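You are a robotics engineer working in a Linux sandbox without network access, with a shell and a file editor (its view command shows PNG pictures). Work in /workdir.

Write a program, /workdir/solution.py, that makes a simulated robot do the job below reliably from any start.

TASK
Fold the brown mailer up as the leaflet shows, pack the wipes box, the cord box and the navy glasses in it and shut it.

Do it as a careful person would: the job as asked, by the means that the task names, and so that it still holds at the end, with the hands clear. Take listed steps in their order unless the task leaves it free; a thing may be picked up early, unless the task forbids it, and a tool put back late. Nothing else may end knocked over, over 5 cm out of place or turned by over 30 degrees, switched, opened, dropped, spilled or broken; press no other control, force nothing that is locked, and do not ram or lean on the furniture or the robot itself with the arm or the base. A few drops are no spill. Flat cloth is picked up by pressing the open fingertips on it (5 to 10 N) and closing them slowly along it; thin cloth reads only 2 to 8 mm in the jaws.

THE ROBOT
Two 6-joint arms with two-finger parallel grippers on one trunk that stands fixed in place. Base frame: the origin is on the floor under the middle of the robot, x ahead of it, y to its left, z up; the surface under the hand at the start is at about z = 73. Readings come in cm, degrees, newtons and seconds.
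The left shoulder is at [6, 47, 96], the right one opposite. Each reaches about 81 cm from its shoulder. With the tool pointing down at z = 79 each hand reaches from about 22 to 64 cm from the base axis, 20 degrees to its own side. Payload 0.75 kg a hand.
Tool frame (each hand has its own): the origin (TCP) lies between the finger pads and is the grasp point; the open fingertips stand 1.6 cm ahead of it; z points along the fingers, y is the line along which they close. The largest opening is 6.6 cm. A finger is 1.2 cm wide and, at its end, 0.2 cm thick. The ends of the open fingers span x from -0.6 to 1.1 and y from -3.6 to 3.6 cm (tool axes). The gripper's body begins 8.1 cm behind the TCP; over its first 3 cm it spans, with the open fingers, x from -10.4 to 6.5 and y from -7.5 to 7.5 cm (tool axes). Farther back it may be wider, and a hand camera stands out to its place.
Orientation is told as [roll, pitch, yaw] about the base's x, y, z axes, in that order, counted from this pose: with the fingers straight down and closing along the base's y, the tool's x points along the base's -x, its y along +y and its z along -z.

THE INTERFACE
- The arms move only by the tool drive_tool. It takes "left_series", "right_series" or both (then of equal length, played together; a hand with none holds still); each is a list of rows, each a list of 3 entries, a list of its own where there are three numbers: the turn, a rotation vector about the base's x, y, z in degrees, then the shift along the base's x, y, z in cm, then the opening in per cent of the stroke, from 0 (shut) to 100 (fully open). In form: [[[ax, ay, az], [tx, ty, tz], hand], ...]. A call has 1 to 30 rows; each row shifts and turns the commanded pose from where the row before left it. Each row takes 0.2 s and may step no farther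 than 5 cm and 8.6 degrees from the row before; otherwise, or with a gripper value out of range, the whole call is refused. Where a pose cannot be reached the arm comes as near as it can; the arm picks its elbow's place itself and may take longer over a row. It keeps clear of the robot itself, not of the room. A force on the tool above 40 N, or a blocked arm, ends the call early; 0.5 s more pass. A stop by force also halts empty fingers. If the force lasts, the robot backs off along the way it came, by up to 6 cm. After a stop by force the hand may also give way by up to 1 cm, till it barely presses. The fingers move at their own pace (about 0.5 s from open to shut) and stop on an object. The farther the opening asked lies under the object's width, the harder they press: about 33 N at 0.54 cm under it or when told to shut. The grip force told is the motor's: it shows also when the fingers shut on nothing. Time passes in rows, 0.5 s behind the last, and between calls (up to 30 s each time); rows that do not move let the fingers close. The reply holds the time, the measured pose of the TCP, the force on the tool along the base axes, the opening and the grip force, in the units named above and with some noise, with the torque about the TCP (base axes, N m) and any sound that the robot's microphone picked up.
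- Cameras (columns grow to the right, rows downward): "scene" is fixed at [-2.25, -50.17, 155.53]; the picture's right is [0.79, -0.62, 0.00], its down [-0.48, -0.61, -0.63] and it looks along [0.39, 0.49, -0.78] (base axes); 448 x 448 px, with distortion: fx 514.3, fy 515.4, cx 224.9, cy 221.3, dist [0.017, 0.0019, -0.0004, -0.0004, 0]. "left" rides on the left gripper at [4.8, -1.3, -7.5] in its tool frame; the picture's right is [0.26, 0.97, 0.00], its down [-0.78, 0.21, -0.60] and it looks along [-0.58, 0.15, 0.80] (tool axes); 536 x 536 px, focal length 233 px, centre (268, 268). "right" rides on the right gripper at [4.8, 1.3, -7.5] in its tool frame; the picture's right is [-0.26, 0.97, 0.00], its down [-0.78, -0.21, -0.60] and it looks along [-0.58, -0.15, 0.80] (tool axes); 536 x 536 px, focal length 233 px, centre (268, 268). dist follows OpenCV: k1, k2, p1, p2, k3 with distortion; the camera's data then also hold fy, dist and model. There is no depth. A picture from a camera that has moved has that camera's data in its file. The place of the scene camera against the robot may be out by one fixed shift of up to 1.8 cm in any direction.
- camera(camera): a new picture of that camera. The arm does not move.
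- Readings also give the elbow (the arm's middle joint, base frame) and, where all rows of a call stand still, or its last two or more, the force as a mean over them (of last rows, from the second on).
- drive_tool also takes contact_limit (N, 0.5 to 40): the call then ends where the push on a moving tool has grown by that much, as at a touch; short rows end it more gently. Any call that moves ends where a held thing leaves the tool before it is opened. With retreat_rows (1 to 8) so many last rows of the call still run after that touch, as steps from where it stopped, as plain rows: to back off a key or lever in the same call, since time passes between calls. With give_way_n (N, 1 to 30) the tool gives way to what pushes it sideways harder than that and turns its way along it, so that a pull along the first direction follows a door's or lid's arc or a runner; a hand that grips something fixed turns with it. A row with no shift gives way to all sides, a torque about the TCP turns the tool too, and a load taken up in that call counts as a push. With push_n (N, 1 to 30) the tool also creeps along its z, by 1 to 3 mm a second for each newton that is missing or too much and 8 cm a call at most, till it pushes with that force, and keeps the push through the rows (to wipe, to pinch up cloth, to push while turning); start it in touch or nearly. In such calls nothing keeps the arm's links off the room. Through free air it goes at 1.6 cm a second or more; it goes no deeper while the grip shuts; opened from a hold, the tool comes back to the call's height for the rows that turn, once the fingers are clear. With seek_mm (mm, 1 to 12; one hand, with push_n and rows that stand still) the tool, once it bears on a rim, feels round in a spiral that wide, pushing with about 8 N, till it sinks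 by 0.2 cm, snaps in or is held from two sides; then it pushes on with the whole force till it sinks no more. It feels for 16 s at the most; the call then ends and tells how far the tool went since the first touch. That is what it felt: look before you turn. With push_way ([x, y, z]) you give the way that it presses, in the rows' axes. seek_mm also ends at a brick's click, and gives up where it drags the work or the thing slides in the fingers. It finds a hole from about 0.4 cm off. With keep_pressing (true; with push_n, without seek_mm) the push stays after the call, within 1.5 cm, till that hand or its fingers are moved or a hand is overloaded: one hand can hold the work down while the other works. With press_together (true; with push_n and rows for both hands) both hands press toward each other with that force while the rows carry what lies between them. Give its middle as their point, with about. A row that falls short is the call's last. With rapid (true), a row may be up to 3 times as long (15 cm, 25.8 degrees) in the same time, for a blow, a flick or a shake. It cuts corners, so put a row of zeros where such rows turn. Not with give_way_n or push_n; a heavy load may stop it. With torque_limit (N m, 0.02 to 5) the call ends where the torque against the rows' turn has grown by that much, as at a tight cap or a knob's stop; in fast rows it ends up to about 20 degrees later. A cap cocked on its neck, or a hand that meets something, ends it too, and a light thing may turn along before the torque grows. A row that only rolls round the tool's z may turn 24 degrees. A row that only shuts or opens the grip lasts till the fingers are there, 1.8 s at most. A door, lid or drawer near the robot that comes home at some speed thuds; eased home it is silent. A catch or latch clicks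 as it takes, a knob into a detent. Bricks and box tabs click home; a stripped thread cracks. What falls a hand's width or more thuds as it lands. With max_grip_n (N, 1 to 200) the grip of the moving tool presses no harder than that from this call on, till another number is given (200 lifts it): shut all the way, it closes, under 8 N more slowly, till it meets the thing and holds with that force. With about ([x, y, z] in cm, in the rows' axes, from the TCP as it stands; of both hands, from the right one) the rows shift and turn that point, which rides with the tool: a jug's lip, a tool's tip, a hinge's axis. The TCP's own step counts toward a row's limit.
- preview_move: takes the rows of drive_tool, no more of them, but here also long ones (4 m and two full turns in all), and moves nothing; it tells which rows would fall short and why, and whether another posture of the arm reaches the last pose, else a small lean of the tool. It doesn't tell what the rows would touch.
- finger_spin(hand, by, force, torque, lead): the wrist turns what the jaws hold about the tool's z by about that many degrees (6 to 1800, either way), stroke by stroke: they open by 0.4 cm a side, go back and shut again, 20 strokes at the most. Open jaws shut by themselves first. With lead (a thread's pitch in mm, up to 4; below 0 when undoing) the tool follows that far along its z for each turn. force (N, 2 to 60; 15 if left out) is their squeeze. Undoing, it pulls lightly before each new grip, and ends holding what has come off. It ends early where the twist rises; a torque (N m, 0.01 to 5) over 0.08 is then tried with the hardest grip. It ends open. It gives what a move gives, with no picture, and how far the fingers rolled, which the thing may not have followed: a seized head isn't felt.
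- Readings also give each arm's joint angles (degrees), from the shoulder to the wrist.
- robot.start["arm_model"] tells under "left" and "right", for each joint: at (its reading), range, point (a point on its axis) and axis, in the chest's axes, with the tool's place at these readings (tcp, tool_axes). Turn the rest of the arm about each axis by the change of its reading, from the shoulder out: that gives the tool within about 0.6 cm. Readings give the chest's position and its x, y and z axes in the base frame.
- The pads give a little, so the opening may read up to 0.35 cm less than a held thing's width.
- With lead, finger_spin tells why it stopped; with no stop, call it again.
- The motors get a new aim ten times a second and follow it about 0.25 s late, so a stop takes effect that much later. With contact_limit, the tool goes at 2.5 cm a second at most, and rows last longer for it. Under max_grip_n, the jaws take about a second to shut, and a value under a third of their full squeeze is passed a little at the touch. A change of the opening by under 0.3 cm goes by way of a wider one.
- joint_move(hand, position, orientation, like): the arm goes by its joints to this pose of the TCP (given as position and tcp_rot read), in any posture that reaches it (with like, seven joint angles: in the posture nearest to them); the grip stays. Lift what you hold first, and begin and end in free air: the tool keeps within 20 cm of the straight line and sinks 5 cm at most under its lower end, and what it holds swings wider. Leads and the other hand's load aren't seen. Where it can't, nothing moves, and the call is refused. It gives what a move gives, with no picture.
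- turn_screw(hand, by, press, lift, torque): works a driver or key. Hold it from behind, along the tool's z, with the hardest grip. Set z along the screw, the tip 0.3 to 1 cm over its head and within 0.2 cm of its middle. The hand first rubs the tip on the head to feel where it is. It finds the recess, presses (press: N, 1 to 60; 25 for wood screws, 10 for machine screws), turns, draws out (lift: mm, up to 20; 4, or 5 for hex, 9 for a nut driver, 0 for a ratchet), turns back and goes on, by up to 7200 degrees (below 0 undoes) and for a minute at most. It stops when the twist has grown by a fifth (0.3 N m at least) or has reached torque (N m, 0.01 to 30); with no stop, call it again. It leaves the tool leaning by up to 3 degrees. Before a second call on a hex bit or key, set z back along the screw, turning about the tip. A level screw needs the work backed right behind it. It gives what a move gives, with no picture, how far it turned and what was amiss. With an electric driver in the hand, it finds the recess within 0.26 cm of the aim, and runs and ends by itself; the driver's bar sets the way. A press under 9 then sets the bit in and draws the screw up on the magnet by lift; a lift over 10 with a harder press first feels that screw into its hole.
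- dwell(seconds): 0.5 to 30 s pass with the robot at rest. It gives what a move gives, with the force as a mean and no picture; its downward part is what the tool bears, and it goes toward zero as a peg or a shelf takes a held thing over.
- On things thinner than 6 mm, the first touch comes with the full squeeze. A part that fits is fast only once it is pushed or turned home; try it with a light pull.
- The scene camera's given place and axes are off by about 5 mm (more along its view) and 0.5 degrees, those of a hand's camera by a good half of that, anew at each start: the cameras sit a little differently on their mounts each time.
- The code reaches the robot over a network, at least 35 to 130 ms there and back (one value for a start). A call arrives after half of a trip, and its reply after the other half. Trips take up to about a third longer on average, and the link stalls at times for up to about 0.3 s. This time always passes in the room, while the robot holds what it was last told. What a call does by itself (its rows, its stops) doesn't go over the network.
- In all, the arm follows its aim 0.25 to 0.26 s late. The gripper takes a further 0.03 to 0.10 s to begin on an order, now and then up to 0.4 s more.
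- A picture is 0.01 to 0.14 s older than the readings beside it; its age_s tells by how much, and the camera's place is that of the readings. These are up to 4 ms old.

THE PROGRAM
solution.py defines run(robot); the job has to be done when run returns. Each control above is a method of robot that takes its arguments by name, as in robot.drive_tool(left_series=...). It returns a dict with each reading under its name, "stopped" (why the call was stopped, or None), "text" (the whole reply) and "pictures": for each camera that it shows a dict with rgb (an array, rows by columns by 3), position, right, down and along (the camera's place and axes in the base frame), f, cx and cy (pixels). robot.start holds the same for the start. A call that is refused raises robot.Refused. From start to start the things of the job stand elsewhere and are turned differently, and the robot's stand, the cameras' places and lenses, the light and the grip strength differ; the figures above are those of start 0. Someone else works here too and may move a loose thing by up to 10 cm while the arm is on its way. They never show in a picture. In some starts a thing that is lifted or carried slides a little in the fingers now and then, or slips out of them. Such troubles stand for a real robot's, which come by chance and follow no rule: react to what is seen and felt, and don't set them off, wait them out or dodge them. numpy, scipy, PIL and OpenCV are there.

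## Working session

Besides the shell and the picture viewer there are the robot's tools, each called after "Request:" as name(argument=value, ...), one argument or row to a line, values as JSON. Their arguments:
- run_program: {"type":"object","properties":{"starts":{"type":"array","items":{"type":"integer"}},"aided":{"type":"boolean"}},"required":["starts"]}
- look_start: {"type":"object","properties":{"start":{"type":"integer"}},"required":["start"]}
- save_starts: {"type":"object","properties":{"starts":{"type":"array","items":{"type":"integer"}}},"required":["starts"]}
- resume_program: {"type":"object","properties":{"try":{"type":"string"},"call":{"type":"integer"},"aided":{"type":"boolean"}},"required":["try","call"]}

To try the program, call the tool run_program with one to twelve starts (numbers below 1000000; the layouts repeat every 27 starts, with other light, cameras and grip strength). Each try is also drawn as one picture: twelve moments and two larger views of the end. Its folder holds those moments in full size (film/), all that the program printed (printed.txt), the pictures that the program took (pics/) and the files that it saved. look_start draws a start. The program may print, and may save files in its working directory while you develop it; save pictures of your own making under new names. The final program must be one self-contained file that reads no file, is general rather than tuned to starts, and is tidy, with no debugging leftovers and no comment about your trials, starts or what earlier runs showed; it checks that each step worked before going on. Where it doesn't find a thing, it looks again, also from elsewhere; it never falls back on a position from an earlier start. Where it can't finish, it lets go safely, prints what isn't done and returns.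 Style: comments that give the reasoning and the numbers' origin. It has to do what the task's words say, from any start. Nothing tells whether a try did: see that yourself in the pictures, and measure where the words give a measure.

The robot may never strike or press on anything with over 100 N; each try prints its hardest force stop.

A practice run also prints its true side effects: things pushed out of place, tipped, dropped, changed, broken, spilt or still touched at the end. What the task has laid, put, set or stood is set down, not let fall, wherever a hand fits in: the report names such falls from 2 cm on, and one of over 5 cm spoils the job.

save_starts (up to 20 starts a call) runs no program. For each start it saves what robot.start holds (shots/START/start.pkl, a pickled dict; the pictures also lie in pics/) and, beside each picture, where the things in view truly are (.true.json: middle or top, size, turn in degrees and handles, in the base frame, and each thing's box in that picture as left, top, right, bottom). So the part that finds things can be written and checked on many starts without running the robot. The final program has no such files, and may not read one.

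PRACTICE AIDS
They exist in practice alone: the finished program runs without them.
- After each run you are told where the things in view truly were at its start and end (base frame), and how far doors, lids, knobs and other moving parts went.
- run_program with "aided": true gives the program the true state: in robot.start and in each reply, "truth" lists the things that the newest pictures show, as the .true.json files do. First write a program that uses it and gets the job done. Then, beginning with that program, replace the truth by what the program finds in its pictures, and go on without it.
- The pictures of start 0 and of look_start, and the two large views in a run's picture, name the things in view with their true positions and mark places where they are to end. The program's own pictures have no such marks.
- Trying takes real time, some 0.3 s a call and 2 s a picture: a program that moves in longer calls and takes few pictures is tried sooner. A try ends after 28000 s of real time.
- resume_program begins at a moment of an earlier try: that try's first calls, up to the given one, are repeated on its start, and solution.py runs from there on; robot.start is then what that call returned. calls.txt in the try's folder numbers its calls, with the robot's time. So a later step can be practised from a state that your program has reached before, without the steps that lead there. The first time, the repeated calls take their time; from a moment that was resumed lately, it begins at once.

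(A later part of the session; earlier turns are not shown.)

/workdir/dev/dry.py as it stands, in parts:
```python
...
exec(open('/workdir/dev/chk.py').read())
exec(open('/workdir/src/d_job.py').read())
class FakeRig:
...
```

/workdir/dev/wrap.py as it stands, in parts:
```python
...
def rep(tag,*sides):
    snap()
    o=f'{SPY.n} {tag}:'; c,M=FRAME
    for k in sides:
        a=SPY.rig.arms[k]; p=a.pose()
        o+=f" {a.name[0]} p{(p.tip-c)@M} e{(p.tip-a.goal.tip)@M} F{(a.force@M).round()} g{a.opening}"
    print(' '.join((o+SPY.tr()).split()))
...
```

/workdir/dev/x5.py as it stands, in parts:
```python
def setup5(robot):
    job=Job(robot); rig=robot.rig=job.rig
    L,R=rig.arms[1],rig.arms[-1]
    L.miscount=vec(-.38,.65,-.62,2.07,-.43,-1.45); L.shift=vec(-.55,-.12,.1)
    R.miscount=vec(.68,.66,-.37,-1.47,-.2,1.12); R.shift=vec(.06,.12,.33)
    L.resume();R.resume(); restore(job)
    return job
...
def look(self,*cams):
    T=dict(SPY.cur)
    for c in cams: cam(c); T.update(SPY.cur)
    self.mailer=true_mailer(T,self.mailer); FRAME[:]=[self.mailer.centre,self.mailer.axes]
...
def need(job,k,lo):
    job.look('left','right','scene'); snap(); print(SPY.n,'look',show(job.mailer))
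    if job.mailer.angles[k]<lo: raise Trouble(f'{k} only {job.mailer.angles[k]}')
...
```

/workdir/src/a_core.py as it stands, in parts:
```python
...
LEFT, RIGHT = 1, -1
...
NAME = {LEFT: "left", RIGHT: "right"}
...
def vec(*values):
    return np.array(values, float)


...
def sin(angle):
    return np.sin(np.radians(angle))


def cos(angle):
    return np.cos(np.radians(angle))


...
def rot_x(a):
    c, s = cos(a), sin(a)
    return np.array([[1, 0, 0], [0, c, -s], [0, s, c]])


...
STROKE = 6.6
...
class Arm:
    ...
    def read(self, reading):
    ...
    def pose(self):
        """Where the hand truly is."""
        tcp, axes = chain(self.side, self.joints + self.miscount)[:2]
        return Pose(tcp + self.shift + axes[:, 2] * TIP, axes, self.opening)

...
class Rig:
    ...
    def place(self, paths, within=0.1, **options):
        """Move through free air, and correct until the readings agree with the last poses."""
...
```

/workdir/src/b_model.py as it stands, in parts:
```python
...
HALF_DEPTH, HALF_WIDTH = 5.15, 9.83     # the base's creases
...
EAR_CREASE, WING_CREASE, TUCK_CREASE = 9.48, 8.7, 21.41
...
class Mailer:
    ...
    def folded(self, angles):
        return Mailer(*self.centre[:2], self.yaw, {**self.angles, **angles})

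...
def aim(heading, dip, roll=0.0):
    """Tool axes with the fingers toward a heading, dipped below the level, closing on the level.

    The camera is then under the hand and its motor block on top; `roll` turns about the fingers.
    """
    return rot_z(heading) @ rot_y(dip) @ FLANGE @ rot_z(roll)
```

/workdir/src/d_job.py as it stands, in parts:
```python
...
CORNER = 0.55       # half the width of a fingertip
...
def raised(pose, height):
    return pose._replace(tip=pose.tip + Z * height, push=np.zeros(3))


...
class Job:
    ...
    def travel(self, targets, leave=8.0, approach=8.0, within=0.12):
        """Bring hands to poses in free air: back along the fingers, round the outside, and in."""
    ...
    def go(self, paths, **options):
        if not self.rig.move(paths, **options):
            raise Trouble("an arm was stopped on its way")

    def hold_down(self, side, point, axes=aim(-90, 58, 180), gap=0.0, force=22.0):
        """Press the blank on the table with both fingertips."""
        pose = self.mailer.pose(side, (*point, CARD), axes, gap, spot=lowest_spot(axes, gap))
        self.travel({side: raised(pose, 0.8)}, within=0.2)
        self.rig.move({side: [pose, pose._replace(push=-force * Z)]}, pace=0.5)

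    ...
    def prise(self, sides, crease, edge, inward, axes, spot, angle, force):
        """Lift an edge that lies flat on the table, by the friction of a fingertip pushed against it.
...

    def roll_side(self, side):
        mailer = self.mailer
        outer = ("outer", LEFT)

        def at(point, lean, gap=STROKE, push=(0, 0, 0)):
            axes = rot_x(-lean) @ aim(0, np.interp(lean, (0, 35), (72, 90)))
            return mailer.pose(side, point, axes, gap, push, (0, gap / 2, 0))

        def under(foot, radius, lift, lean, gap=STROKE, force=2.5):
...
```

Request:
resume_program(
  try="023_start5",
  call=137,
  aided=true,
)

```text
start 5: the program ran to its end; ended at 333 s after 22 calls; force stops 0; side effects: order box is still touched; order box right roll is still touched; picture: runs/024_start5/film.png
truly, at the start (base frame, cm): brown mailer middle [33.8, 1.3, 73.1], turned -87.0 degrees; wipes box middle [56.7, -19.9, 73.8], turned 136.0 degrees; brown mailer inside top [34.2, 1.4, 73.3], turned -87.0 degrees; cord box middle [57.9, 21.3, 73.8], turned 0.0 degrees; navy glasses middle [33.9, -26.8, 74.3], turned -11.0 degrees; brown mailer left outer wall middle [33.1, 14.3, 73.1], turned to -0.0 degrees (shut 90.0, open 0.0); brown mailer left back ear middle [41.3, 13.5, 73.1], turned to 0.0 degrees (shut 90.0, open 0.0); brown mailer left wall top middle [32.9, 17.8, 73.1], turned to -0.0 degrees (shut 90.0, open 0.0); brown mailer back wall middle [42.1, 1.8, 73.1], turned to -0.0 degrees (shut 90.0, open 0.0); brown mailer left front ear middle [25.0, 12.6, 73.1], turned to -0.0 degrees (shut 90.0, open 0.0); brown mailer front wall middle [25.5, 0.9, 73.1], turned to -0.0 degrees (shut 90.0, open 0.0); navy glasses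 right temple middle [33.5, -25.9, 73.8], turned to 87.6 degrees (shut 88.0, open 0.0); brown mailer left inner wall middle [32.7, 21.2, 73.1], turned to -0.0 degrees (shut 90.0, open 0.0); navy glasses left temple middle [34.5, -26.0, 73.2], turned to 85.0 degrees (shut 85.0, open 0.0); brown mailer left lid wing middle [49.6, 13.2, 73.1], turned to 0.0 degrees (shut 90.0, open 0.0); orange sunglasses middle [39.6, -44.9, 73.9], turned -87.0 degrees
truly, at the end (base frame, cm): brown mailer middle [34.7, 0.3, 73.1], turned -94.0 degrees; wipes box middle [56.7, -19.9, 73.8], turned 136.0 degrees; brown mailer inside top [35.1, 0.2, 73.3], turned -94.0 degrees; cord box middle [57.9, 21.3, 73.8], turned 0.0 degrees; navy glasses middle [34.1, -28.1, 74.3], turned -8.0 degrees; brown mailer right wall top middle [33.9, -10.5, 79.7], turned to 1.3 degrees (shut 90.0, open 0.0); brown mailer right inner wall middle [34.0, -9.3, 82.8], turned to 31.9 degrees (shut 90.0, open 0.0); brown mailer right outer wall middle [33.9, -10.0, 76.3], turned to 81.3 degrees (shut 90.0, open 0.0); brown mailer right front ear middle [29.7, -8.9, 76.8], turned to 88.3 degrees (shut 90.0, open 0.0); brown mailer right back ear middle [38.5, -9.8, 76.9], turned to 84.9 degrees (shut 90.0, open 0.0); brown mailer back wall middle [41.3, -0.3, 76.0], turned to 63.0 degrees (shut 90.0, open 0.0); brown mailer front wall middle [28.4, 0.8, 76.0], turned to 66.6 degrees (shut 90.0, open 0.0); brown mailer left front ear middle [31.1, 11.1, 76.7], turned to 63.4 degrees (shut 90.0, open 0.0); brown mailer left back ear middle [40.3, 10.5, 76.7], turned to 60.4 degrees (shut 90.0, open 0.0); brown mailer left outer wall middle [35.8, 13.2, 73.2], turned to 0.4 degrees (shut 90.0, open 0.0); brown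 mailer right lid wing middle [42.7, -11.4, 83.7], turned to -0.0 degrees (shut 90.0, open 0.0)
truly, parts that move: brown mailer left outer wall turns from 90 (shut) to 0 (open) degrees: -0 at the start, -0 to 0.7 on the way, 0.4 at the end; brown mailer left back ear turns from 90 (shut) to 0 (open) degrees: 0 at the start, 0 to 60.4 on the way, 60.4 at the end; brown mailer left wall top turns from 90 (shut) to 0 (open) degrees: -0 at the start, -0 to 0.2 on the way, 0.2 at the end; brown mailer back wall turns from 90 (shut) to 0 (open) degrees: -0 at the start, -0 to 67 on the way, 63 at the end; brown mailer left front ear turns from 90 (shut) to 0 (open) degrees: -0 at the start, -0 to 63.4 on the way, 63.4 at the end; brown mailer front wall turns from 90 (shut) to 0 (open) degrees: -0 at the start, -0 to 66.6 on the way, 66.6 at the end; navy glasses right temple turns from 88 (shut) to 0 (open) degrees: 87.6 at the start, 87.6 to 87.6 on the way, 87.6 at the end; brown mailer left inner wall turns from 90 (shut) to 0 (open) degrees: -0 at the start, -0 to -0 on the way, -0 at the end
142 in: r p[ -0.55 -15.45 3.27] e[-0.05 0.13 0.16] F[-1. -2. 1.] g6.6 | M[34.7, 0.1, 73.1] -5 t0 bw=67 fw=67 lbe=60 lfe=63 rbe=76 rfe=88 riw=36 row=2 rwt=2
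143 45: r p[ -0.37 -12.27 7.4 ] e[0.13 0.16 0.2 ] F[-0. -2. -1.] g6.6 | M[34.7, 0.1, 73.1] -5 t0 bw=67 fw=67 lbe=60 lfe=63 rbe=76 rfe=88 riw=34 row=46 rwt=3
147 88: r p[-0.63 -7.73 8.24] e[-0.02 0.33 0.34] F[-2. -5. 5.] g6.6 | M[34.8, 0.2, 73.1] -4 t0 bw=64 fw=67 lbe=60 lfe=63 rbe=90 rfe=90 riw=22 row=90 rwt=-6
148 level: r p[-0.65 -7.37 5.83] e[-0.04 0.32 0.06] F[-0. -2. 1.] g5.53 | M[34.8, 0.2, 73.1] -4 t0 bw=64 fw=67 lbe=60 lfe=63 rbe=90 rfe=90 riw=25 row=90 rwt=-1
151 135: r p[-0.16 -8.3 3.63] e[0.45 0.08 0.63] F[-3. -9. 14.] g3.9 | M[34.8, 0.2, 73.1] -4 t0 bw=64 fw=67 lbe=60 lfe=63 rbe=86 rfe=88 riw=44 row=83 rwt=-2
152 gap 2.2: r p[ 0.07 -8.86 3.4 ] e[0.68 0.16 0.98] F[-1. -7. 16.] g3.6 | M[34.8, 0.2, 73.1] -4 t0 bw=64 fw=67 lbe=60 lfe=63 rbe=83 rfe=88 riw=54 row=78 rwt=-2
153 gap 1: r p[ 0.28 -9.59 3.15] e[ 0.9 -0.01 0.95] F[ 0. -6. 16.] g3.67 | M[34.8, 0.2, 73.2] -4 t0 bw=64 fw=67 lbe=60 lfe=63 rbe=80 rfe=88 riw=57 row=73 rwt=6
156 shut: r p[ 0.29 -9.57 3.15] e[0.91 0.01 0.95] F[ 0. -6. 16.] g3.67 | M[34.8, 0.2, 73.2] -4 t0 bw=64 fw=67 lbe=60 lfe=63 rbe=81 rfe=88 riw=57 row=73 rwt=6
157 down: r p[ 0.32 -9.94 3. ] e[ 0.94 -0.36 0.8 ] F[ -0. -10. 28.] g3.7 | M[34.8, 0.2, 73.1] -4 t0 bw=64 fw=67 lbe=60 lfe=63 rbe=79 rfe=88 riw=58 row=70 rwt=9
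158 open: r p[ 0.31 -9.73 3.06] e[ 0.93 -0.15 0.86] F[-0. -6. 16.] g3.7 | M[34.8, 0.3, 73.1] -4 t0 bw=64 fw=67 lbe=60 lfe=63 rbe=80 rfe=88 riw=57 row=71 rwt=8
  # 159 ['stopped in row 3 (right hand): the held thing left the tool; the commanded pose is now the measured one']
159 ABORT an arm was stopped on its way: l p[0.25 3.34 0.2 ] e[0. 0. 0.] F[-3. 1. 5.] g0.0 r p[-0.41 -9.36 5.84] e[0. 0. 0.] F[ 1. -0. 1.] g3.0 | M[34.7, 0.3, 73.1] -4 t0 bw=63 fw=67 lbe=60 lfe=63 rbe=85 rfe=88 riw=32 row=81 rwt=1
```

```bash
cd /workdir && python3 dev/mont.py l :6 3 480
```

```text
runs/024_start5 6
```

View /workdir/out/m.png

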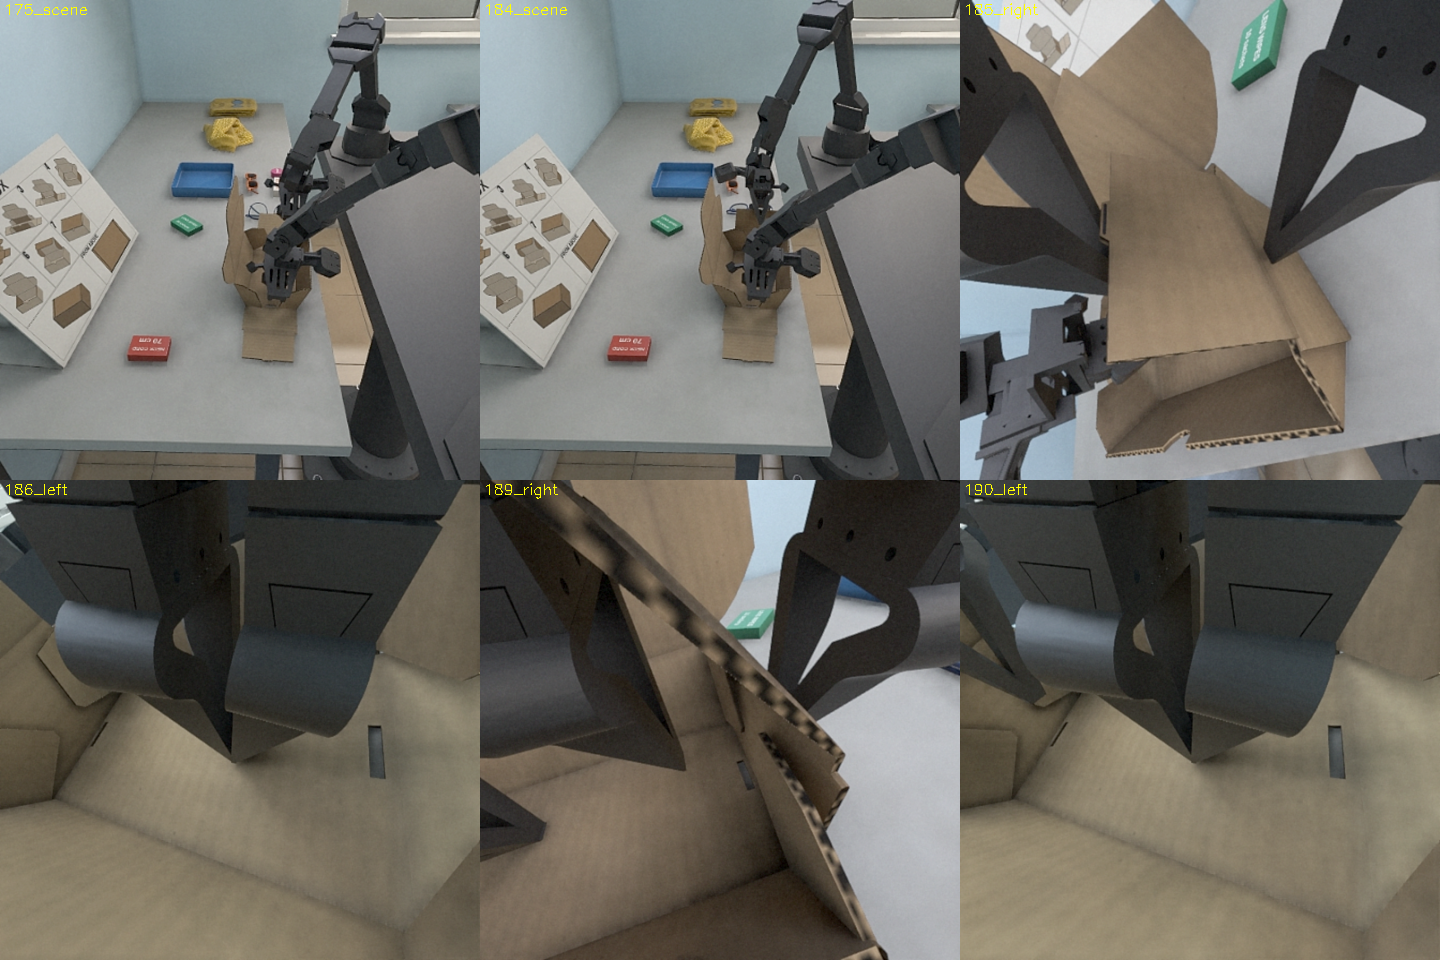

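```bash
cd /workdir && python3 - <<'E'
import re
s=open('src/d_job.py').read()
i=s.index("    def roll_side")
s=s[:i]+'''    def raise_side(self, side):
        mailer = self.mailer
        outer = ("outer", LEFT)

        def under(foot, radius, lift, lean, force=2.5):
            point = mailer.folded({outer: foot}).point(outer, -0.5, HALF_WIDTH + radius, lift)
            return mailer.pose(side, point, rot_x(-lean) @ aim(0, 90), STROKE,
                               force * vec(0, -sin(foot + 20), cos(foot + 20)), (0, STROKE / 2, 0))

        self.travel({side: under(0, 14.0, 1.6, 35, force=0)}, approach=4)
        self.go({side: [under(0, 11.0, 1.0, 40, force=0), under(0, 8.2, 0.9, 42, force=1),
                        under(15, 8.0, 0.7, 42), under(30, 7.6, 0.4, 42), under(45, 7.0, 0, 42),
                        under(60, 6.0, 0, 42), under(75, 5.5, 0, 42), under(86, 5.3, 0, 42)]}, pace=1.0)
        rep('86', side)
        self.go({side: [under(60, 5.5, 0, 42, 0), under(0, 13.0, 5.5, 42, 0)]}, pace=2.0, free=True)
        rep('off', side)

    def roll_side(self, side):
        mailer = self.mailer
        outer, top, inner = (("outer", LEFT), ("top", LEFT), ("inner", LEFT))

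        def press(foot, bend, lean, gap=None, force=2.0, clear=0.0):
            point = mailer.folded({outer: foot, top: 0, inner: bend}).point(inner, -0.3, 16.82 + 4.2, -clear)
            gap = gap or (HALF_WIDTH + 0.3 - point[1]) / cos(lean)
            axes = rot_x(-lean) @ aim(0, np.interp(lean, (10, 35), (72, 90)))
            return mailer.pose(side, point, axes, gap, force * vec(0, -sin(foot + bend), cos(foot + bend)), (0, -gap / 2, 0))

        foot, bend = mailer.angles["outer", side], mailer.angles["inner", side] + mailer.angles["top", side]
        self.travel({side: press(foot, bend, 42, 5, 0, 1.5)}, leave=0, approach=0, within=0.3)
        self.go({side: [press(foot + 10, bend, 42, 5), press(70, bend + 5, 42, 5), press(85, bend + 15, 42, 5),
                        press(88, 75, 38, 5.3), press(88, 95, 28)]}, pace=1.0)
        self.look(NAME[side])
        rep('95', side)
        self.go({side: [press(88, 120, 18), press(88, 140, 11)]}, pace=0.5)
        self.look(NAME[side])
        rep('140', side)
        end = mailer.pose(side, (-0.3, EAR_CREASE, 2.6), aim(0, 72), 1.0)
        self.go({side: [mailer.pose(side, (-0.3, 9.0, 3.0), rot_x(-5) @ aim(0, 72), 2.0)]}, pace=0.3, rest=2)
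        rep('gap 2', side)
        self.go({side: [end]}, pace=0.3, rest=3)
        rep('gap 1', side)
        self.go({side: [end._replace(gap=0.3)]}, rest=3)
        self.look(NAME[side], NAME[-side])
        rep('shut', side)
        self.go({side: [end._replace(gap=0.3, push=-15 * Z)]}, rest=3)
        rep('down', side)
        self.go({side: [end._replace(gap=0.3), end._replace(gap=3)]}, rest=3)
        rep('open', side)
        self.go({side: [raised(end._replace(gap=3), 6)]}, free=True)
        rep('off')
'''
open('src/d_job.py','w').write(s)
E
cat > dev/e16.py <<'E'
def main(robot):
    job=setup5(robot); job.look()
    job.raise_side(-1)
    job.look('right')
    job.roll_side(-1)
    need(job,('inner',-1),10)
E
./mk e16 23 137
```

```text
(no output)
```

Request:
resume_program(
  try="023_start5",
  call=137,
  aided=true,
)

```text
start 5: the program ran to its end; ended at 334 s after 20 calls; force stops 0; side effects: order box is still touched; order box right roll is still touched; picture: runs/025_start5/film.png
truly, at the start (base frame, cm): brown mailer middle [33.8, 1.3, 73.1], turned -87.0 degrees; wipes box middle [56.7, -19.9, 73.8], turned 136.0 degrees; brown mailer inside top [34.2, 1.4, 73.3], turned -87.0 degrees; cord box middle [57.9, 21.3, 73.8], turned 0.0 degrees; navy glasses middle [33.9, -26.8, 74.3], turned -11.0 degrees; brown mailer left outer wall middle [33.1, 14.3, 73.1], turned to -0.0 degrees (shut 90.0, open 0.0); brown mailer left back ear middle [41.3, 13.5, 73.1], turned to 0.0 degrees (shut 90.0, open 0.0); brown mailer left wall top middle [32.9, 17.8, 73.1], turned to -0.0 degrees (shut 90.0, open 0.0); brown mailer back wall middle [42.1, 1.8, 73.1], turned to -0.0 degrees (shut 90.0, open 0.0); brown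 mailer left front ear middle [25.0, 12.6, 73.1], turned to -0.0 degrees (shut 90.0, open 0.0); brown mailer front wall middle [25.5, 0.9, 73.1], turned to -0.0 degrees (shut 90.0, open 0.0); navy glasses right temple middle [33.5, -25.9, 73.8], turned to 87.6 degrees (shut 88.0, open 0.0); brown mailer left inner wall middle [32.7, 21.2, 73.1], turned to -0.0 degrees (shut 90.0, open 0.0); navy glasses left temple middle [34.5, -26.0, 73.2], turned to 85.0 degrees (shut 85.0, open 0.0); brown mailer left lid wing middle [49.6, 13.2, 73.1], turned to 0.0 degrees (shut 90.0, open 0.0); orange sunglasses middle [39.6, -44.9, 73.9], turned -87.0 degrees
truly, at the end (base frame, cm): brown mailer middle [34.8, 0.3, 73.1], turned -94.0 degrees; wipes box middle [56.7, -19.9, 73.8], turned 136.0 degrees; brown mailer inside top [35.2, 0.3, 73.3], turned -94.0 degrees; cord box middle [57.9, 21.3, 73.8], turned 0.0 degrees; navy glasses middle [34.3, -28.1, 74.3], turned -6.0 degrees; brown mailer right wall top middle [34.0, -10.5, 79.7], turned to 1.4 degrees (shut 90.0, open 0.0); brown mailer right inner wall middle [34.0, -9.6, 83.0], turned to 24.2 degrees (shut 90.0, open 0.0); brown mailer right outer wall middle [34.0, -10.0, 76.3], turned to 81.6 degrees (shut 90.0, open 0.0); brown mailer right front ear middle [29.7, -8.9, 76.8], turned to 88.3 degrees (shut 90.0, open 0.0); brown mailer right back ear middle [38.7, -9.7, 76.9], turned to 84.7 degrees (shut 90.0, open 0.0); brown mailer back wall middle [41.5, -0.2, 75.9], turned to 60.2 degrees (shut 90.0, open 0.0); brown mailer front wall middle [28.3, 0.8, 76.0], turned to 65.2 degrees (shut 90.0, open 0.0); brown mailer left front ear middle [31.0, 11.1, 76.7], turned to 63.4 degrees (shut 90.0, open 0.0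); brown mailer left back ear middle [40.5, 10.5, 76.7], turned to 60.4 degrees (shut 90.0, open 0.0); brown mailer left outer wall middle [35.8, 13.3, 73.2], turned to 0.5 degrees (shut 90.0, open 0.0); brown mailer right lid wing middle [43.3, -11.4, 83.5], turned to -0.0 degrees (shut 90.0, open 0.0)
truly, parts that move: brown mailer left outer wall turns from 90 (shut) to 0 (open) degrees: -0 at the start, -0 to 0.6 on the way, 0.5 at the end; brown mailer left back ear turns from 90 (shut) to 0 (open) degrees: 0 at the start, 0 to 60.4 on the way, 60.4 at the end; brown mailer left wall top turns from 90 (shut) to 0 (open) degrees: -0 at the start, -0 to 0.2 on the way, 0.1 at the end; brown mailer back wall turns from 90 (shut) to 0 (open) degrees: -0 at the start, -0 to 66.9 on the way, 60.2 at the end; brown mailer left front ear turns from 90 (shut) to 0 (open) degrees: -0 at the start, -0 to 63.4 on the way, 63.4 at the end; brown mailer front wall turns from 90 (shut) to 0 (open) degrees: -0 at the start, -0 to 66.6 on the way, 65.2 at the end; navy glasses right temple turns from 88 (shut) to 0 (open) degrees: 87.6 at the start, 87.6 to 87.7 on the way, 87.7 at the end; brown mailer left inner wall turns from 90 (shut) to 0 (open) degrees: -0 at the start, -0 to -0 on the way, -0 at the end
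142 86: r p[-0.56 -7.65 7.92] e[-0.06 0.25 0.28] F[-2. -4. 4.] g6.6 | M[34.8, 0.2, 73.1] -4 t0 bw=64 fw=67 lbe=60 lfe=63 rbe=88 rfe=88 riw=30 row=87 rwt=-2
143 off: r p[ -0.5 -20.27 7.83] e[0. 0. 0.] F[ 1. 1. -1.] g6.58 | M[34.8, 0.2, 73.1] -4 t0 bw=64 fw=67 lbe=60 lfe=63 riw=30 row=36 rwt=-1
147 95: r p[-0.15 -7.52 6.23] e[0.14 0.54 0.3 ] F[ 0. -2. 2.] g4.85 | M[34.8, 0.3, 73.1] -4 t0 bw=60 fw=65 lbe=60 lfe=63 rbe=97 rfe=98 riw=11 row=94 rwt=-3
149 140: r p[ 0.49 -9.48 3.91] e[ 0.79 -0.78 0.08] F[-0. -7. 9.] g3.3 | M[34.8, 0.3, 73.1] -4 t0 bw=60 fw=65 lbe=60 lfe=63 rbe=80 rfe=88 riw=46 row=72
150 gap 2: r p[ 0.61 -9.26 3.88] e[ 0.91 -0.2 0.88] F[ 0. -6. 14.] g3.25 | M[34.8, 0.3, 73.2] -4 t0 bw=60 fw=65 lbe=60 lfe=63 rbe=82 rfe=88 riw=48 row=77
151 gap 1: r p[ 0.62 -9.39 3.76] e[0.92 0.15 1.16] F[-0. -6. 17.] g3.25 | M[34.8, 0.3, 73.1] -4 t0 bw=60 fw=65 lbe=60 lfe=63 rbe=82 rfe=88 riw=49 row=77 rwt=3
154 shut: r p[ 0.63 -9.4 3.76] e[0.92 0.16 1.16] F[-0. -6. 17.] g3.25 | M[34.8, 0.3, 73.1] -4 t0 bw=60 fw=65 lbe=60 lfe=63 rbe=82 rfe=88 riw=49 row=77 rwt=3
155 down: r p[ 0.64 -9.59 3.7 ] e[ 0.93 -0.03 1.1 ] F[-0. -7. 30.] g3.25 | M[34.8, 0.3, 73.1] -4 t0 bw=60 fw=65 lbe=60 lfe=63 rbe=81 rfe=88 riw=50 row=76 rwt=4
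156 open: r p[ 0.66 -9.63 3.68] e[ 0.95 -0.07 1.08] F[-1. -6. 17.] g3.3 | M[34.8, 0.3, 73.1] -4 t0 bw=60 fw=65 lbe=60 lfe=63 rbe=81 rfe=88 riw=50 row=75 rwt=5
  # 157 ['stopped in row 3 (right hand): the held thing left the tool; the commanded pose is now the measured one']
157 ABORT an arm was stopped on its way: l p[0.27 3.25 0.19] e[0. 0. 0.] F[-2. 1. 6.] g0.0 r p[-0.03 -9.35 5.82] e[0. 0. 0.] F[ 1. -1. 0.] g3.08 | M[34.8, 0.3, 73.1] -4 t0 bw=60 fw=65 lbe=60 lfe=63 rbe=85 rfe=88 riw=24 row=82 rwt=1
```

```bash
cd /workdir && sed -i 's/under(0, 13.0, 5.5, 42, 0)\]/under(0, 12.0, 6.0, 42, 0), under(0, 16.0, 6.0, 42, 0)]/' src/d_job.py && ./mk e16 23 137; python3 dev/mont.py l :4@r 4 400
```

```text
runs/025_start5 4
```

Request:
resume_program(
  try="023_start5",
  call=137,
  aided=true,
)

```text
start 5: the program ran to its end; ended at 317 s after 8 calls; force stops 1, the hardest at 53 N; side effects: order box is still touched; order glasses is still touched; picture: runs/026_start5/film.png
truly, at the start (base frame, cm): brown mailer middle [33.8, 1.3, 73.1], turned -87.0 degrees; wipes box middle [56.7, -19.9, 73.8], turned 136.0 degrees; brown mailer inside top [34.2, 1.4, 73.3], turned -87.0 degrees; cord box middle [57.9, 21.3, 73.8], turned 0.0 degrees; navy glasses middle [33.9, -26.8, 74.3], turned -11.0 degrees; brown mailer left outer wall middle [33.1, 14.3, 73.1], turned to -0.0 degrees (shut 90.0, open 0.0); brown mailer left back ear middle [41.3, 13.5, 73.1], turned to 0.0 degrees (shut 90.0, open 0.0); brown mailer left wall top middle [32.9, 17.8, 73.1], turned to -0.0 degrees (shut 90.0, open 0.0); brown mailer back wall middle [42.1, 1.8, 73.1], turned to -0.0 degrees (shut 90.0, open 0.0); brown mailer left front ear middle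 [25.0, 12.6, 73.1], turned to -0.0 degrees (shut 90.0, open 0.0); brown mailer front wall middle [25.5, 0.9, 73.1], turned to -0.0 degrees (shut 90.0, open 0.0); navy glasses right temple middle [33.5, -25.9, 73.8], turned to 87.6 degrees (shut 88.0, open 0.0); brown mailer left inner wall middle [32.7, 21.2, 73.1], turned to -0.0 degrees (shut 90.0, open 0.0); navy glasses left temple middle [34.5, -26.0, 73.2], turned to 85.0 degrees (shut 85.0, open 0.0); brown mailer left lid wing middle [49.6, 13.2, 73.1], turned to 0.0 degrees (shut 90.0, open 0.0); orange sunglasses middle [39.6, -44.9, 73.9], turned -87.0 degrees
truly, at the end (base frame, cm): brown mailer middle [34.9, 0.3, 73.1], turned -94.0 degrees; wipes box middle [56.7, -19.9, 73.8], turned 136.0 degrees; brown mailer inside top [35.3, 0.3, 73.3], turned -94.0 degrees; cord box middle [57.9, 21.3, 73.8], turned 0.0 degrees; navy glasses middle [36.4, -26.7, 74.9], turned -8.0 degrees; navy glasses right temple middle [36.0, -26.0, 74.0], turned to 87.6 degrees (shut 88.0, open 0.0); navy glasses left temple middle [37.0, -26.3, 73.5], turned to 85.0 degrees (shut 85.0, open 0.0); brown mailer right inner wall middle [33.7, -16.2, 80.3], turned to 28.2 degrees (shut 90.0, open 0.0); brown mailer back wall middle [41.4, -0.1, 76.0], turned to 63.8 degrees (shut 90.0, open 0.0); brown mailer front wall middle [28.5, 0.8, 76.0], turned to 66.6 degrees (shut 90.0, open 0.0); brown mailer right wall top middle [33.8, -14.7, 77.3], turned to -0.5 degrees (shut 90.0, open 0.0); brown mailer left front ear middle [31.2, 11.1, 76.7], turned to 63.4 degrees (shut 90.0, open 0.0); brown mailer left back ear middle [40.3, 10.6, 76.7], turned to 60.4 degrees (shut 90.0, open 0.0); brown mailer left outer wall middle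 [35.8, 13.3, 73.2], turned to 0.5 degrees (shut 90.0, open 0.0); brown mailer right outer wall middle [34.0, -12.0, 75.1], turned to 38.3 degrees (shut 90.0, open 0.0); brown mailer left wall top middle [36.1, 16.8, 73.2], turned to 0.1 degrees (shut 90.0, open 0.0)
truly, parts that move: brown mailer left outer wall turns from 90 (shut) to 0 (open) degrees: -0 at the start, -0 to 0.6 on the way, 0.5 at the end; brown mailer left back ear turns from 90 (shut) to 0 (open) degrees: 0 at the start, 0 to 60.4 on the way, 60.4 at the end; brown mailer left wall top turns from 90 (shut) to 0 (open) degrees: -0 at the start, -0 to 0.2 on the way, 0.1 at the end; brown mailer back wall turns from 90 (shut) to 0 (open) degrees: -0 at the start, -0 to 66.9 on the way, 63.8 at the end; brown mailer left front ear turns from 90 (shut) to 0 (open) degrees: -0 at the start, -0 to 63.4 on the way, 63.4 at the end; brown mailer front wall turns from 90 (shut) to 0 (open) degrees: -0 at the start, -0 to 66.6 on the way, 66.6 at the end; navy glasses right temple turns from 88 (shut) to 0 (open) degrees: 87.6 at the start, 87.6 to 87.7 on the way, 87.6 at the end; brown mailer left inner wall turns from 90 (shut) to 0 (open) degrees: -0 at the start, -0 to -0 on the way, -0 at the end
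142 86: r p[-0.5 -7.63 7.79] e[0. 0.27 0.15] F[-2. -4. 4.] g6.6 | M[34.8, 0.3, 73.1] -4 t0 bw=64 fw=67 lbe=60 lfe=63 rbe=88 rfe=88 riw=29 row=86 rwt=-2
143 off: r p[ -0.5 -23.23 8.32] e[0. 0. 0.] F[ 2. 1. -2.] g6.58 | M[34.8, 0.3, 73.1] -4 t0 bw=64 fw=67 lbe=60 lfe=63 l=17 riw=28
  # 145 ['stopped in row 8 (right hand): the force on the tool passed its limit at 53 N (the readings are from after the stop); the commanded pose is now the measured one']
145 ABORT an arm was stopped on its way: l p[0.25 3.25 0.18] e[0. 0. 0.] F[-2. 2. 6.] g0.0 r p[ 1.6 -21.63 3.41] e[0. 0. 0.] F[2. 2. 3.] g4.9 | M[34.9, 0.3, 73.1] -4 t0 bw=64 fw=67 lbe=60 lfe=63 riw=28 row=38
```

```bash
cd /workdir && sed -i "s/    job.look('right')/    job.mailer.angles['outer',-1]=37; job.look('right')/" dev/e16.py && ./mk e16 23 137
```

```text
(no output)
```

Request:
resume_program(
  try="023_start5",
  call=137,
  aided=true,
)

```text
start 5: the program ran to its end; ended at 337 s after 23 calls; force stops 0; side effects: order box is still touched; picture: runs/027_start5/film.png
truly, at the start (base frame, cm): brown mailer middle [33.8, 1.3, 73.1], turned -87.0 degrees; wipes box middle [56.7, -19.9, 73.8], turned 136.0 degrees; brown mailer inside top [34.2, 1.4, 73.3], turned -87.0 degrees; cord box middle [57.9, 21.3, 73.8], turned 0.0 degrees; navy glasses middle [33.9, -26.8, 74.3], turned -11.0 degrees; brown mailer left outer wall middle [33.1, 14.3, 73.1], turned to -0.0 degrees (shut 90.0, open 0.0); brown mailer left back ear middle [41.3, 13.5, 73.1], turned to 0.0 degrees (shut 90.0, open 0.0); brown mailer left wall top middle [32.9, 17.8, 73.1], turned to -0.0 degrees (shut 90.0, open 0.0); brown mailer back wall middle [42.1, 1.8, 73.1], turned to -0.0 degrees (shut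 90.0, open 0.0); brown mailer left front ear middle [25.0, 12.6, 73.1], turned to -0.0 degrees (shut 90.0, open 0.0); brown mailer front wall middle [25.5, 0.9, 73.1], turned to -0.0 degrees (shut 90.0, open 0.0); navy glasses right temple middle [33.5, -25.9, 73.8], turned to 87.6 degrees (shut 88.0, open 0.0); brown mailer left inner wall middle [32.7, 21.2, 73.1], turned to -0.0 degrees (shut 90.0, open 0.0); navy glasses left temple middle [34.5, -26.0, 73.2], turned to 85.0 degrees (shut 85.0, open 0.0); brown mailer left lid wing middle [49.6, 13.2, 73.1], turned to 0.0 degrees (shut 90.0, open 0.0); orange sunglasses middle [39.6, -44.9, 73.9], turned -87.0 degrees
truly, at the end (base frame, cm): brown mailer middle [34.9, 0.4, 73.1], turned -94.0 degrees; wipes box middle [56.7, -19.9, 73.8], turned 136.0 degrees; brown mailer inside top [35.3, 0.4, 73.3], turned -94.0 degrees; cord box middle [57.9, 21.3, 73.8], turned 0.0 degrees; navy glasses middle [33.9, -28.2, 74.3], turned -9.0 degrees; brown mailer right inner wall middle [34.2, -10.1, 80.0], turned to 75.1 degrees (shut 90.0, open 0.0); brown mailer right wall top middle [34.0, -13.0, 78.7], turned to 30.7 degrees (shut 90.0, open 0.0); brown mailer right front ear middle [30.0, -8.9, 76.8], turned to 86.3 degrees (shut 90.0, open 0.0); brown mailer right outer wall middle [34.1, -11.2, 75.8], turned to 55.4 degrees (shut 90.0, open 0.0); brown mailer back wall middle [41.5, -0.1, 76.0], turned to 63.0 degrees (shut 90.0, open 0.0); brown mailer front wall middle [28.5, 0.8, 76.0], turned to 66.5 degrees (shut 90.0, open 0.0); brown mailer left front ear middle [31.1, 11.2, 76.7], turned to 63.4 degrees (shut 90.0, open 0.0); brown mailer right back ear middle [38.7, -9.9, 76.8], turned to 76.0 degrees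 (shut 90.0, open 0.0); brown mailer left back ear middle [40.4, 10.6, 76.7], turned to 60.4 degrees (shut 90.0, open 0.0); brown mailer left outer wall middle [35.8, 13.4, 73.2], turned to 0.4 degrees (shut 90.0, open 0.0); brown mailer right lid wing middle [43.0, -11.2, 83.7], turned to -0.0 degrees (shut 90.0, open 0.0)
truly, parts that move: brown mailer left outer wall turns from 90 (shut) to 0 (open) degrees: -0 at the start, -0 to 0.6 on the way, 0.4 at the end; brown mailer left back ear turns from 90 (shut) to 0 (open) degrees: 0 at the start, 0 to 60.4 on the way, 60.4 at the end; brown mailer left wall top turns from 90 (shut) to 0 (open) degrees: -0 at the start, -0 to 0.2 on the way, 0.1 at the end; brown mailer back wall turns from 90 (shut) to 0 (open) degrees: -0 at the start, -0 to 66.9 on the way, 63 at the end; brown mailer left front ear turns from 90 (shut) to 0 (open) degrees: -0 at the start, -0 to 63.4 on the way, 63.4 at the end; brown mailer front wall turns from 90 (shut) to 0 (open) degrees: -0 at the start, -0 to 66.7 on the way, 66.5 at the end; navy glasses right temple turns from 88 (shut) to 0 (open) degrees: 87.6 at the start, 87.6 to 87.7 on the way, 87.7 at the end; brown mailer left inner wall turns from 90 (shut) to 0 (open) degrees: -0 at the start, -0 to -0 on the way, -0 at the end
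142 86: r p[-0.06 -6.59 9.43] e[0.44 1.3 1.79] F[-1. -2. 15.] g6.4 | M[34.9, 0.4, 73.1] -4 t0 bw=64 fw=67 lbe=60 lfe=63 rbe=104 rfe=106 riw=33 row=96 rwt=-3
143 off: r p[ -0.46 -23.25 8.3 ] e[0. 0. 0.] F[ 1. 1. -1.] g6.58 | M[34.9, 0.4, 73.1] -4 t0 bw=64 fw=67 lbe=60 lfe=63 l=17 riw=30
147 95: r p[-0.32 -7.84 5.89] e[-0.03 0.17 -0.04] F[-1. -2. 2.] g4.85 | M[34.9, 0.4, 73.1] -4 t0 bw=63 fw=67 lbe=60 lfe=63 rbe=90 rfe=90 riw=82 row=90 rwt=12
149 140: r p[-0.29 -8.63 3.84] e[0.01 0.01 0.01] F[-0. -1. 2.] g3.38 | M[34.9, 0.4, 73.1] -4 t0 bw=63 fw=67 lbe=60 lfe=63 rbe=90 rfe=90 riw=133 row=90 rwt=10
150 gap 2: r p[-0.26 -8.75 3.61] e[0.04 0.26 0.61] F[-4. -7. 10.] g2.17 | M[34.9, 0.4, 73.1] -4 t0 bw=63 fw=67 lbe=60 lfe=63 rbe=90 rfe=90 riw=127 row=90 rwt=29
151 gap 1: r p[-0.2 -9.25 3.22] e[0.1 0.24 0.62] F[-4. -6. 11.] g1.18 | M[34.9, 0.4, 73.1] -4 t0 bw=63 fw=67 lbe=60 lfe=63 rbe=90 rfe=90 riw=122 row=90 rwt=52
154 shut: r p[-0.23 -9.43 3.13] e[0.07 0.06 0.53] F[-4. -8. 10.] g0.8 | M[34.9, 0.4, 73.1] -4 t0 bw=63 fw=67 lbe=60 lfe=63 rbe=90 rfe=90 riw=122 row=90 rwt=58
155 down: r p[-0.16 -9.44 2.96] e[0.14 0.05 0.36] F[-3. -6. 22.] g0.82 | M[34.9, 0.4, 73.1] -4 t0 bw=63 fw=67 lbe=60 lfe=63 rbe=90 rfe=90 riw=121 row=90 rwt=58
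156 open: r p[-0.28 -9.25 2.68] e[0.02 0.24 0.08] F[-1. -1. 1.] g3.02 | M[34.9, 0.4, 73.1] -4 t0 bw=63 fw=66 lbe=60 lfe=63 rbe=89 rfe=89 riw=115 row=90 rwt=48
157 off: | M[34.9, 0.4, 73.1] -4 t0 bw=63 fw=66 lbe=60 lfe=63 rbe=77 rfe=86 riw=75 row=56 rwt=31
160 look M[34.9   0.38] -4.1 front=66 back=63 lid=17 beL=60 feL=63 wL=-7 beR=76 feR=86 oR=55 tR=31 iR=75
```

```bash
cd /workdir && python3 - <<'E'
import re
s=open('src/d_job.py').read()
i=s.index("    def raise_side")
s=s[:i]+'''    def raise_side(self, side):
        mailer = self.mailer
        outer, top, inner = (("outer", LEFT), ("top", LEFT), ("inner", LEFT))

        def under(foot, bend, force, lean=42):
            point = mailer.folded({outer: foot, top: bend, inner: 36}).point(inner, -0.5, 18.1, 0)
            slope = min(foot + bend + 25, 170)
            axes = rot_x(-lean) @ aim(0, np.interp(lean, (10, 35), (72, 90)))
            return mailer.pose(side, point, axes, STROKE, force * vec(0, -sin(slope), cos(slope)), (0, STROKE / 2, 0))

        def out(pose, v, z):
            return pose._replace(tip=pose.tip + mailer.axes @ vec(0, v * side, z))

        self.travel({side: out(under(0, 0, 0, 35), 5.8, 0.8)}, approach=4)
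        self.go({side: [out(under(0, 0, 0, 40), 3, 0.1), under(0, 0, 1), under(20, 0, 2.5), under(45, 0, 2.5),
                        under(70, 0, 2.5), under(88, 0, 3)]}, pace=1.0)
        rep('88', side)
        self.go({side: [under(88, 25, 6, 40), under(88, 50, 6, 32)]}, pace=0.4)
        rep('50', side)
        self.go({side: [under(88, 75, 6, 22), under(88, 100, 6, 14)]}, pace=0.4)
        self.look(NAME[side])
        rep('100', side)
        self.go({side: [under(80, 40, 0, 20), out(under(50, 30, 0, 35), 1, 1), out(under(35, 0, 0), 1, 0)]}, pace=1.5, free=True)
        rep('off', side)

    def roll_side(self, side):
        mailer = self.mailer
        outer = ("outer", LEFT)

        def hold(foot, radius, lean, gap, force=2.0):
            point = mailer.folded({outer: foot}).point(outer, -0.3, HALF_WIDTH + radius, 0)
            axes = rot_x(-lean) @ aim(0, np.interp(lean, (10, 35), (72, 90)))
            return mailer.pose(side, point, axes, gap, force * vec(0, -sin(foot), cos(foot)), (0, gap / 2, 0))

        self.go({side: [hold(35, 5.6, 45, STROKE, 0), hold(60, 5.6, 45, STROKE), hold(87, 5.6, 45, 6.0)]}, pace=1.0)
        rep('87', side)
        self.go({side: [hold(88, 5.0, 28, 5.2), hold(88, 4.0, 16, 4.4), hold(88, 3.0, 10, 3.3)]}, pace=0.5)
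        self.look(NAME[side])
        rep('140', side)
        self.go({side: [hold(89, 2.6, 5, 2.0, 0)]}, pace=0.3, rest=2)
        rep('gap 2', side)
        end = hold(90, 2.3, 0, 1.1, 0)
        self.go({side: [end]}, pace=0.3, rest=3)
        rep('gap 1', side)
        self.go({side: [end._replace(gap=0.8)]}, rest=3)
        self.look(NAME[side], NAME[-side])
        rep('shut', side)
        self.go({side: [end._replace(gap=3)]}, rest=3)
        rep('open', side)
        self.go({side: [raised(end._replace(gap=3), 6)]}, free=True)
        rep('off')
'''
open('src/d_job.py','w').write(s)
E
./mk e16 23 137
```

```text
(no output)
```

Request:
resume_program(
  try="023_start5",
  call=137,
  aided=true,
)

```text
start 5: the program ran to its end; ended at 325 s after 11 calls; force stops 0; side effects: order box is still touched; order box right side is still touched; order box right inner is still touched; picture: runs/028_start5/film.png
truly, at the start (base frame, cm): brown mailer middle [33.8, 1.3, 73.1], turned -87.0 degrees; wipes box middle [56.7, -19.9, 73.8], turned 136.0 degrees; brown mailer inside top [34.2, 1.4, 73.3], turned -87.0 degrees; cord box middle [57.9, 21.3, 73.8], turned 0.0 degrees; navy glasses middle [33.9, -26.8, 74.3], turned -11.0 degrees; brown mailer left outer wall middle [33.1, 14.3, 73.1], turned to -0.0 degrees (shut 90.0, open 0.0); brown mailer left back ear middle [41.3, 13.5, 73.1], turned to 0.0 degrees (shut 90.0, open 0.0); brown mailer left wall top middle [32.9, 17.8, 73.1], turned to -0.0 degrees (shut 90.0, open 0.0); brown mailer back wall middle [42.1, 1.8, 73.1], turned to -0.0 degrees (shut 90.0, open 0.0); brown mailer left front ear middle [25.0, 12.6, 73.1], turned to -0.0 degrees (shut 90.0, open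 0.0); brown mailer front wall middle [25.5, 0.9, 73.1], turned to -0.0 degrees (shut 90.0, open 0.0); navy glasses right temple middle [33.5, -25.9, 73.8], turned to 87.6 degrees (shut 88.0, open 0.0); brown mailer left inner wall middle [32.7, 21.2, 73.1], turned to -0.0 degrees (shut 90.0, open 0.0); navy glasses left temple middle [34.5, -26.0, 73.2], turned to 85.0 degrees (shut 85.0, open 0.0); brown mailer left lid wing middle [49.6, 13.2, 73.1], turned to 0.0 degrees (shut 90.0, open 0.0); orange sunglasses middle [39.6, -44.9, 73.9], turned -87.0 degrees
truly, at the end (base frame, cm): brown mailer middle [34.7, 0.1, 73.1], turned -95.0 degrees; wipes box middle [56.7, -19.9, 73.8], turned 136.0 degrees; brown mailer inside top [35.1, 0.1, 73.3], turned -95.0 degrees; cord box middle [57.9, 21.3, 73.8], turned 0.0 degrees; navy glasses middle [34.4, -28.4, 74.3], turned -4.0 degrees; brown mailer right inner wall middle [33.9, -9.6, 83.0], turned to 25.9 degrees (shut 90.0, open 0.0); brown mailer right wall top middle [33.9, -10.5, 79.8], turned to -2.3 degrees (shut 90.0, open 0.0); brown mailer right outer wall middle [33.9, -10.0, 76.3], turned to 83.2 degrees (shut 90.0, open 0.0); brown mailer right front ear middle [29.7, -9.1, 76.8], turned to 88.3 degrees (shut 90.0, open 0.0); brown mailer right back ear middle [38.4, -9.9, 76.9], turned to 85.9 degrees (shut 90.0, open 0.0); brown mailer back wall middle [41.3, -0.4, 76.0], turned to 62.9 degrees (shut 90.0, open 0.0); brown mailer front wall middle [28.4, 0.6, 76.0], turned to 66.9 degrees (shut 90.0, open 0.0); brown mailer left front ear middle [31.1, 11.0, 76.7], turned to 63.3 degrees (shut 90.0, open 0.0); brown mailer left back ear middle [40.3, 10.3, 76.7], turned to 60.4 degrees (shut 90.0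, open 0.0); brown mailer left outer wall middle [35.8, 13.1, 73.2], turned to 0.5 degrees (shut 90.0, open 0.0); brown mailer right lid wing middle [42.7, -11.6, 83.7], turned to -0.0 degrees (shut 90.0, open 0.0)
truly, parts that move: brown mailer left outer wall turns from 90 (shut) to 0 (open) degrees: -0 at the start, -0 to 0.6 on the way, 0.5 at the end; brown mailer left back ear turns from 90 (shut) to 0 (open) degrees: 0 at the start, 0 to 60.4 on the way, 60.4 at the end; brown mailer left wall top turns from 90 (shut) to 0 (open) degrees: -0 at the start, -0 to 0.2 on the way, 0.2 at the end; brown mailer back wall turns from 90 (shut) to 0 (open) degrees: -0 at the start, -0 to 66.9 on the way, 62.9 at the end; brown mailer left front ear turns from 90 (shut) to 0 (open) degrees: -0 at the start, -0 to 63.3 on the way, 63.3 at the end; brown mailer front wall turns from 90 (shut) to 0 (open) degrees: -0 at the start, -0 to 68.3 on the way, 66.9 at the end; navy glasses right temple turns from 88 (shut) to 0 (open) degrees: 87.6 at the start, 87.6 to 87.6 on the way, 87.6 at the end; brown mailer left inner wall turns from 90 (shut) to 0 (open) degrees: -0 at the start, -0 to -0 on the way, -0 at the end
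142 88: r p[-0.39 -6.73 10.59] e[0.11 0.3 0.1 ] F[-1. -3. 2.] g6.58 | M[34.7, 0.1, 73.1] -5 t0 bw=64 fw=67 lbe=60 lfe=63 rbe=87 rfe=88 riw=45 row=86 rwt=6
143 50: r p[-0.38 -5.2 8.98] e[0.12 0.27 0.05] F[-1. -1. 6.] g6.53 | M[34.7, 0.1, 73.1] -5 t0 bw=64 fw=67 lbe=60 lfe=63 rbe=90 rfe=90 riw=84 row=90 rwt=14
145 100: r p[-0.58 -3.95 7.26] e[-0.1 1.17 0.9 ] F[-2. 0. 12.] g6.47 | M[34.7, 0.1, 73.1] -5 t0 bw=64 fw=68 lbe=60 lfe=63 l=17 rbe=90 rfe=109 riw=106 row=90 rwt=11
146 off: r p[ -0.38 -14.67 7.42] e[0. 0. 0.] F[-1. 0. 2.] g6.58 | M[34.7, 0.1, 73.1] -5 t0 bw=64 fw=67 lbe=60 lfe=63 rbe=76 rfe=83 riw=56 row=43 rwt=1
  # 148 ['stopped in row 10 (right hand): the held thing left the tool; the commanded pose is now the measured one']
148 ABORT an arm was stopped on its way: l p[0.27 3.31 0.19] e[0. 0. 0.] F[-2. 2. 6.] g0.0 r p[-0.25 -8.36 7.93] e[0. 0. 0.] F[-0. 0. 1.] g6.35 | M[34.7, 0.1, 73.1] -5 t0 bw=63 fw=67 lbe=60 lfe=63 rbe=86 rfe=88 riw=25 row=83 rwt=-2
```

```bash
cd /workdir && python3 - <<'E'
import re
s=open('src/d_job.py').read()
i=s.index("    def raise_side"); j=s.index("    def roll_side")
s=s[:i]+'''    def raise_side(self, side):
        mailer = self.mailer
        outer, top, inner = (("outer", LEFT), ("top", LEFT), ("inner", LEFT))

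        def under(foot, bend, force, lean=42, radius=1.2, clear=0.0):
            point = mailer.folded({outer: foot, top: bend, inner: 8 + 2.5 * force}).point(inner, -0.5, 16.82 + radius, -clear)
            slope = min(foot + bend, 150)
            axes = rot_x(-lean) @ aim(0, np.interp(lean, (10, 35), (72, 90)))
            return mailer.pose(side, point, axes, STROKE, force * vec(0, -sin(slope), cos(slope)), (0, STROKE / 2, 0))

        def out(pose, v, z):
            return pose._replace(tip=pose.tip + mailer.axes @ vec(0, v * side, z))

        first = under(0, 0, 0, 30, 5.6, 0.6)
        self.rig.place({side: [out(first, 1.5, 1), out(first, 1.5, 0)]})
        self.go({side: [first, under(8, 0, 1, 38, 4.2, 1.1), under(20, 0, 2, 42, 2.8, 1.1), under(38, 0, 2, 42, 1.5, 0.1)]}, pace=0.8)
        rep('38', side)
        self.go({side: [under(55, 0, 2.5), under(72, 0, 2.5), under(88, 0, 3)]}, pace=1.0)
        rep('88', side)
        self.go({side: [under(88, 25, 7)]}, pace=0.4)
        rep('25', side)
        self.go({side: [under(88, 55, 7, 38)]}, pace=0.4)
        rep('55', side)
        self.go({side: [under(88, 75, 7, 34), under(88, 92, 7, 30)]}, pace=0.4)
        self.look(NAME[side])
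        rep('92', side)
        self.go({side: [under(80, 40, 0, 30), out(under(50, 30, 0, 35), 1, 1), out(under(35, 0, 0), 1, 0)]}, pace=1.5, free=True)
        rep('off', side)

'''+s[j:]
open('src/d_job.py','w').write(s)
E
cat > dev/e16.py <<'E'
def main(robot):
    job=setup5(robot); job.look(); job.mailer.angles.update(back=67,front=66)
    side=-1
    job.hold_down(-side,(-0.3,3.2),rot_x(-22)@aim(0,82,180)); job.look()
    job.prise([side],('inner',1),(-2.3,22.95),-Y,rot_x(-10)@aim(0,84),(CORNER,3.3,0),34,9)
    need(job,('inner',side),5)
    job.raise_side(-1)
    job.mailer.angles['outer',-1]=37; job.look('right')
    job.roll_side(-1)
    need(job,('inner',-1),10)
E
./mk e16 22 124
```

```text
(no output)
```

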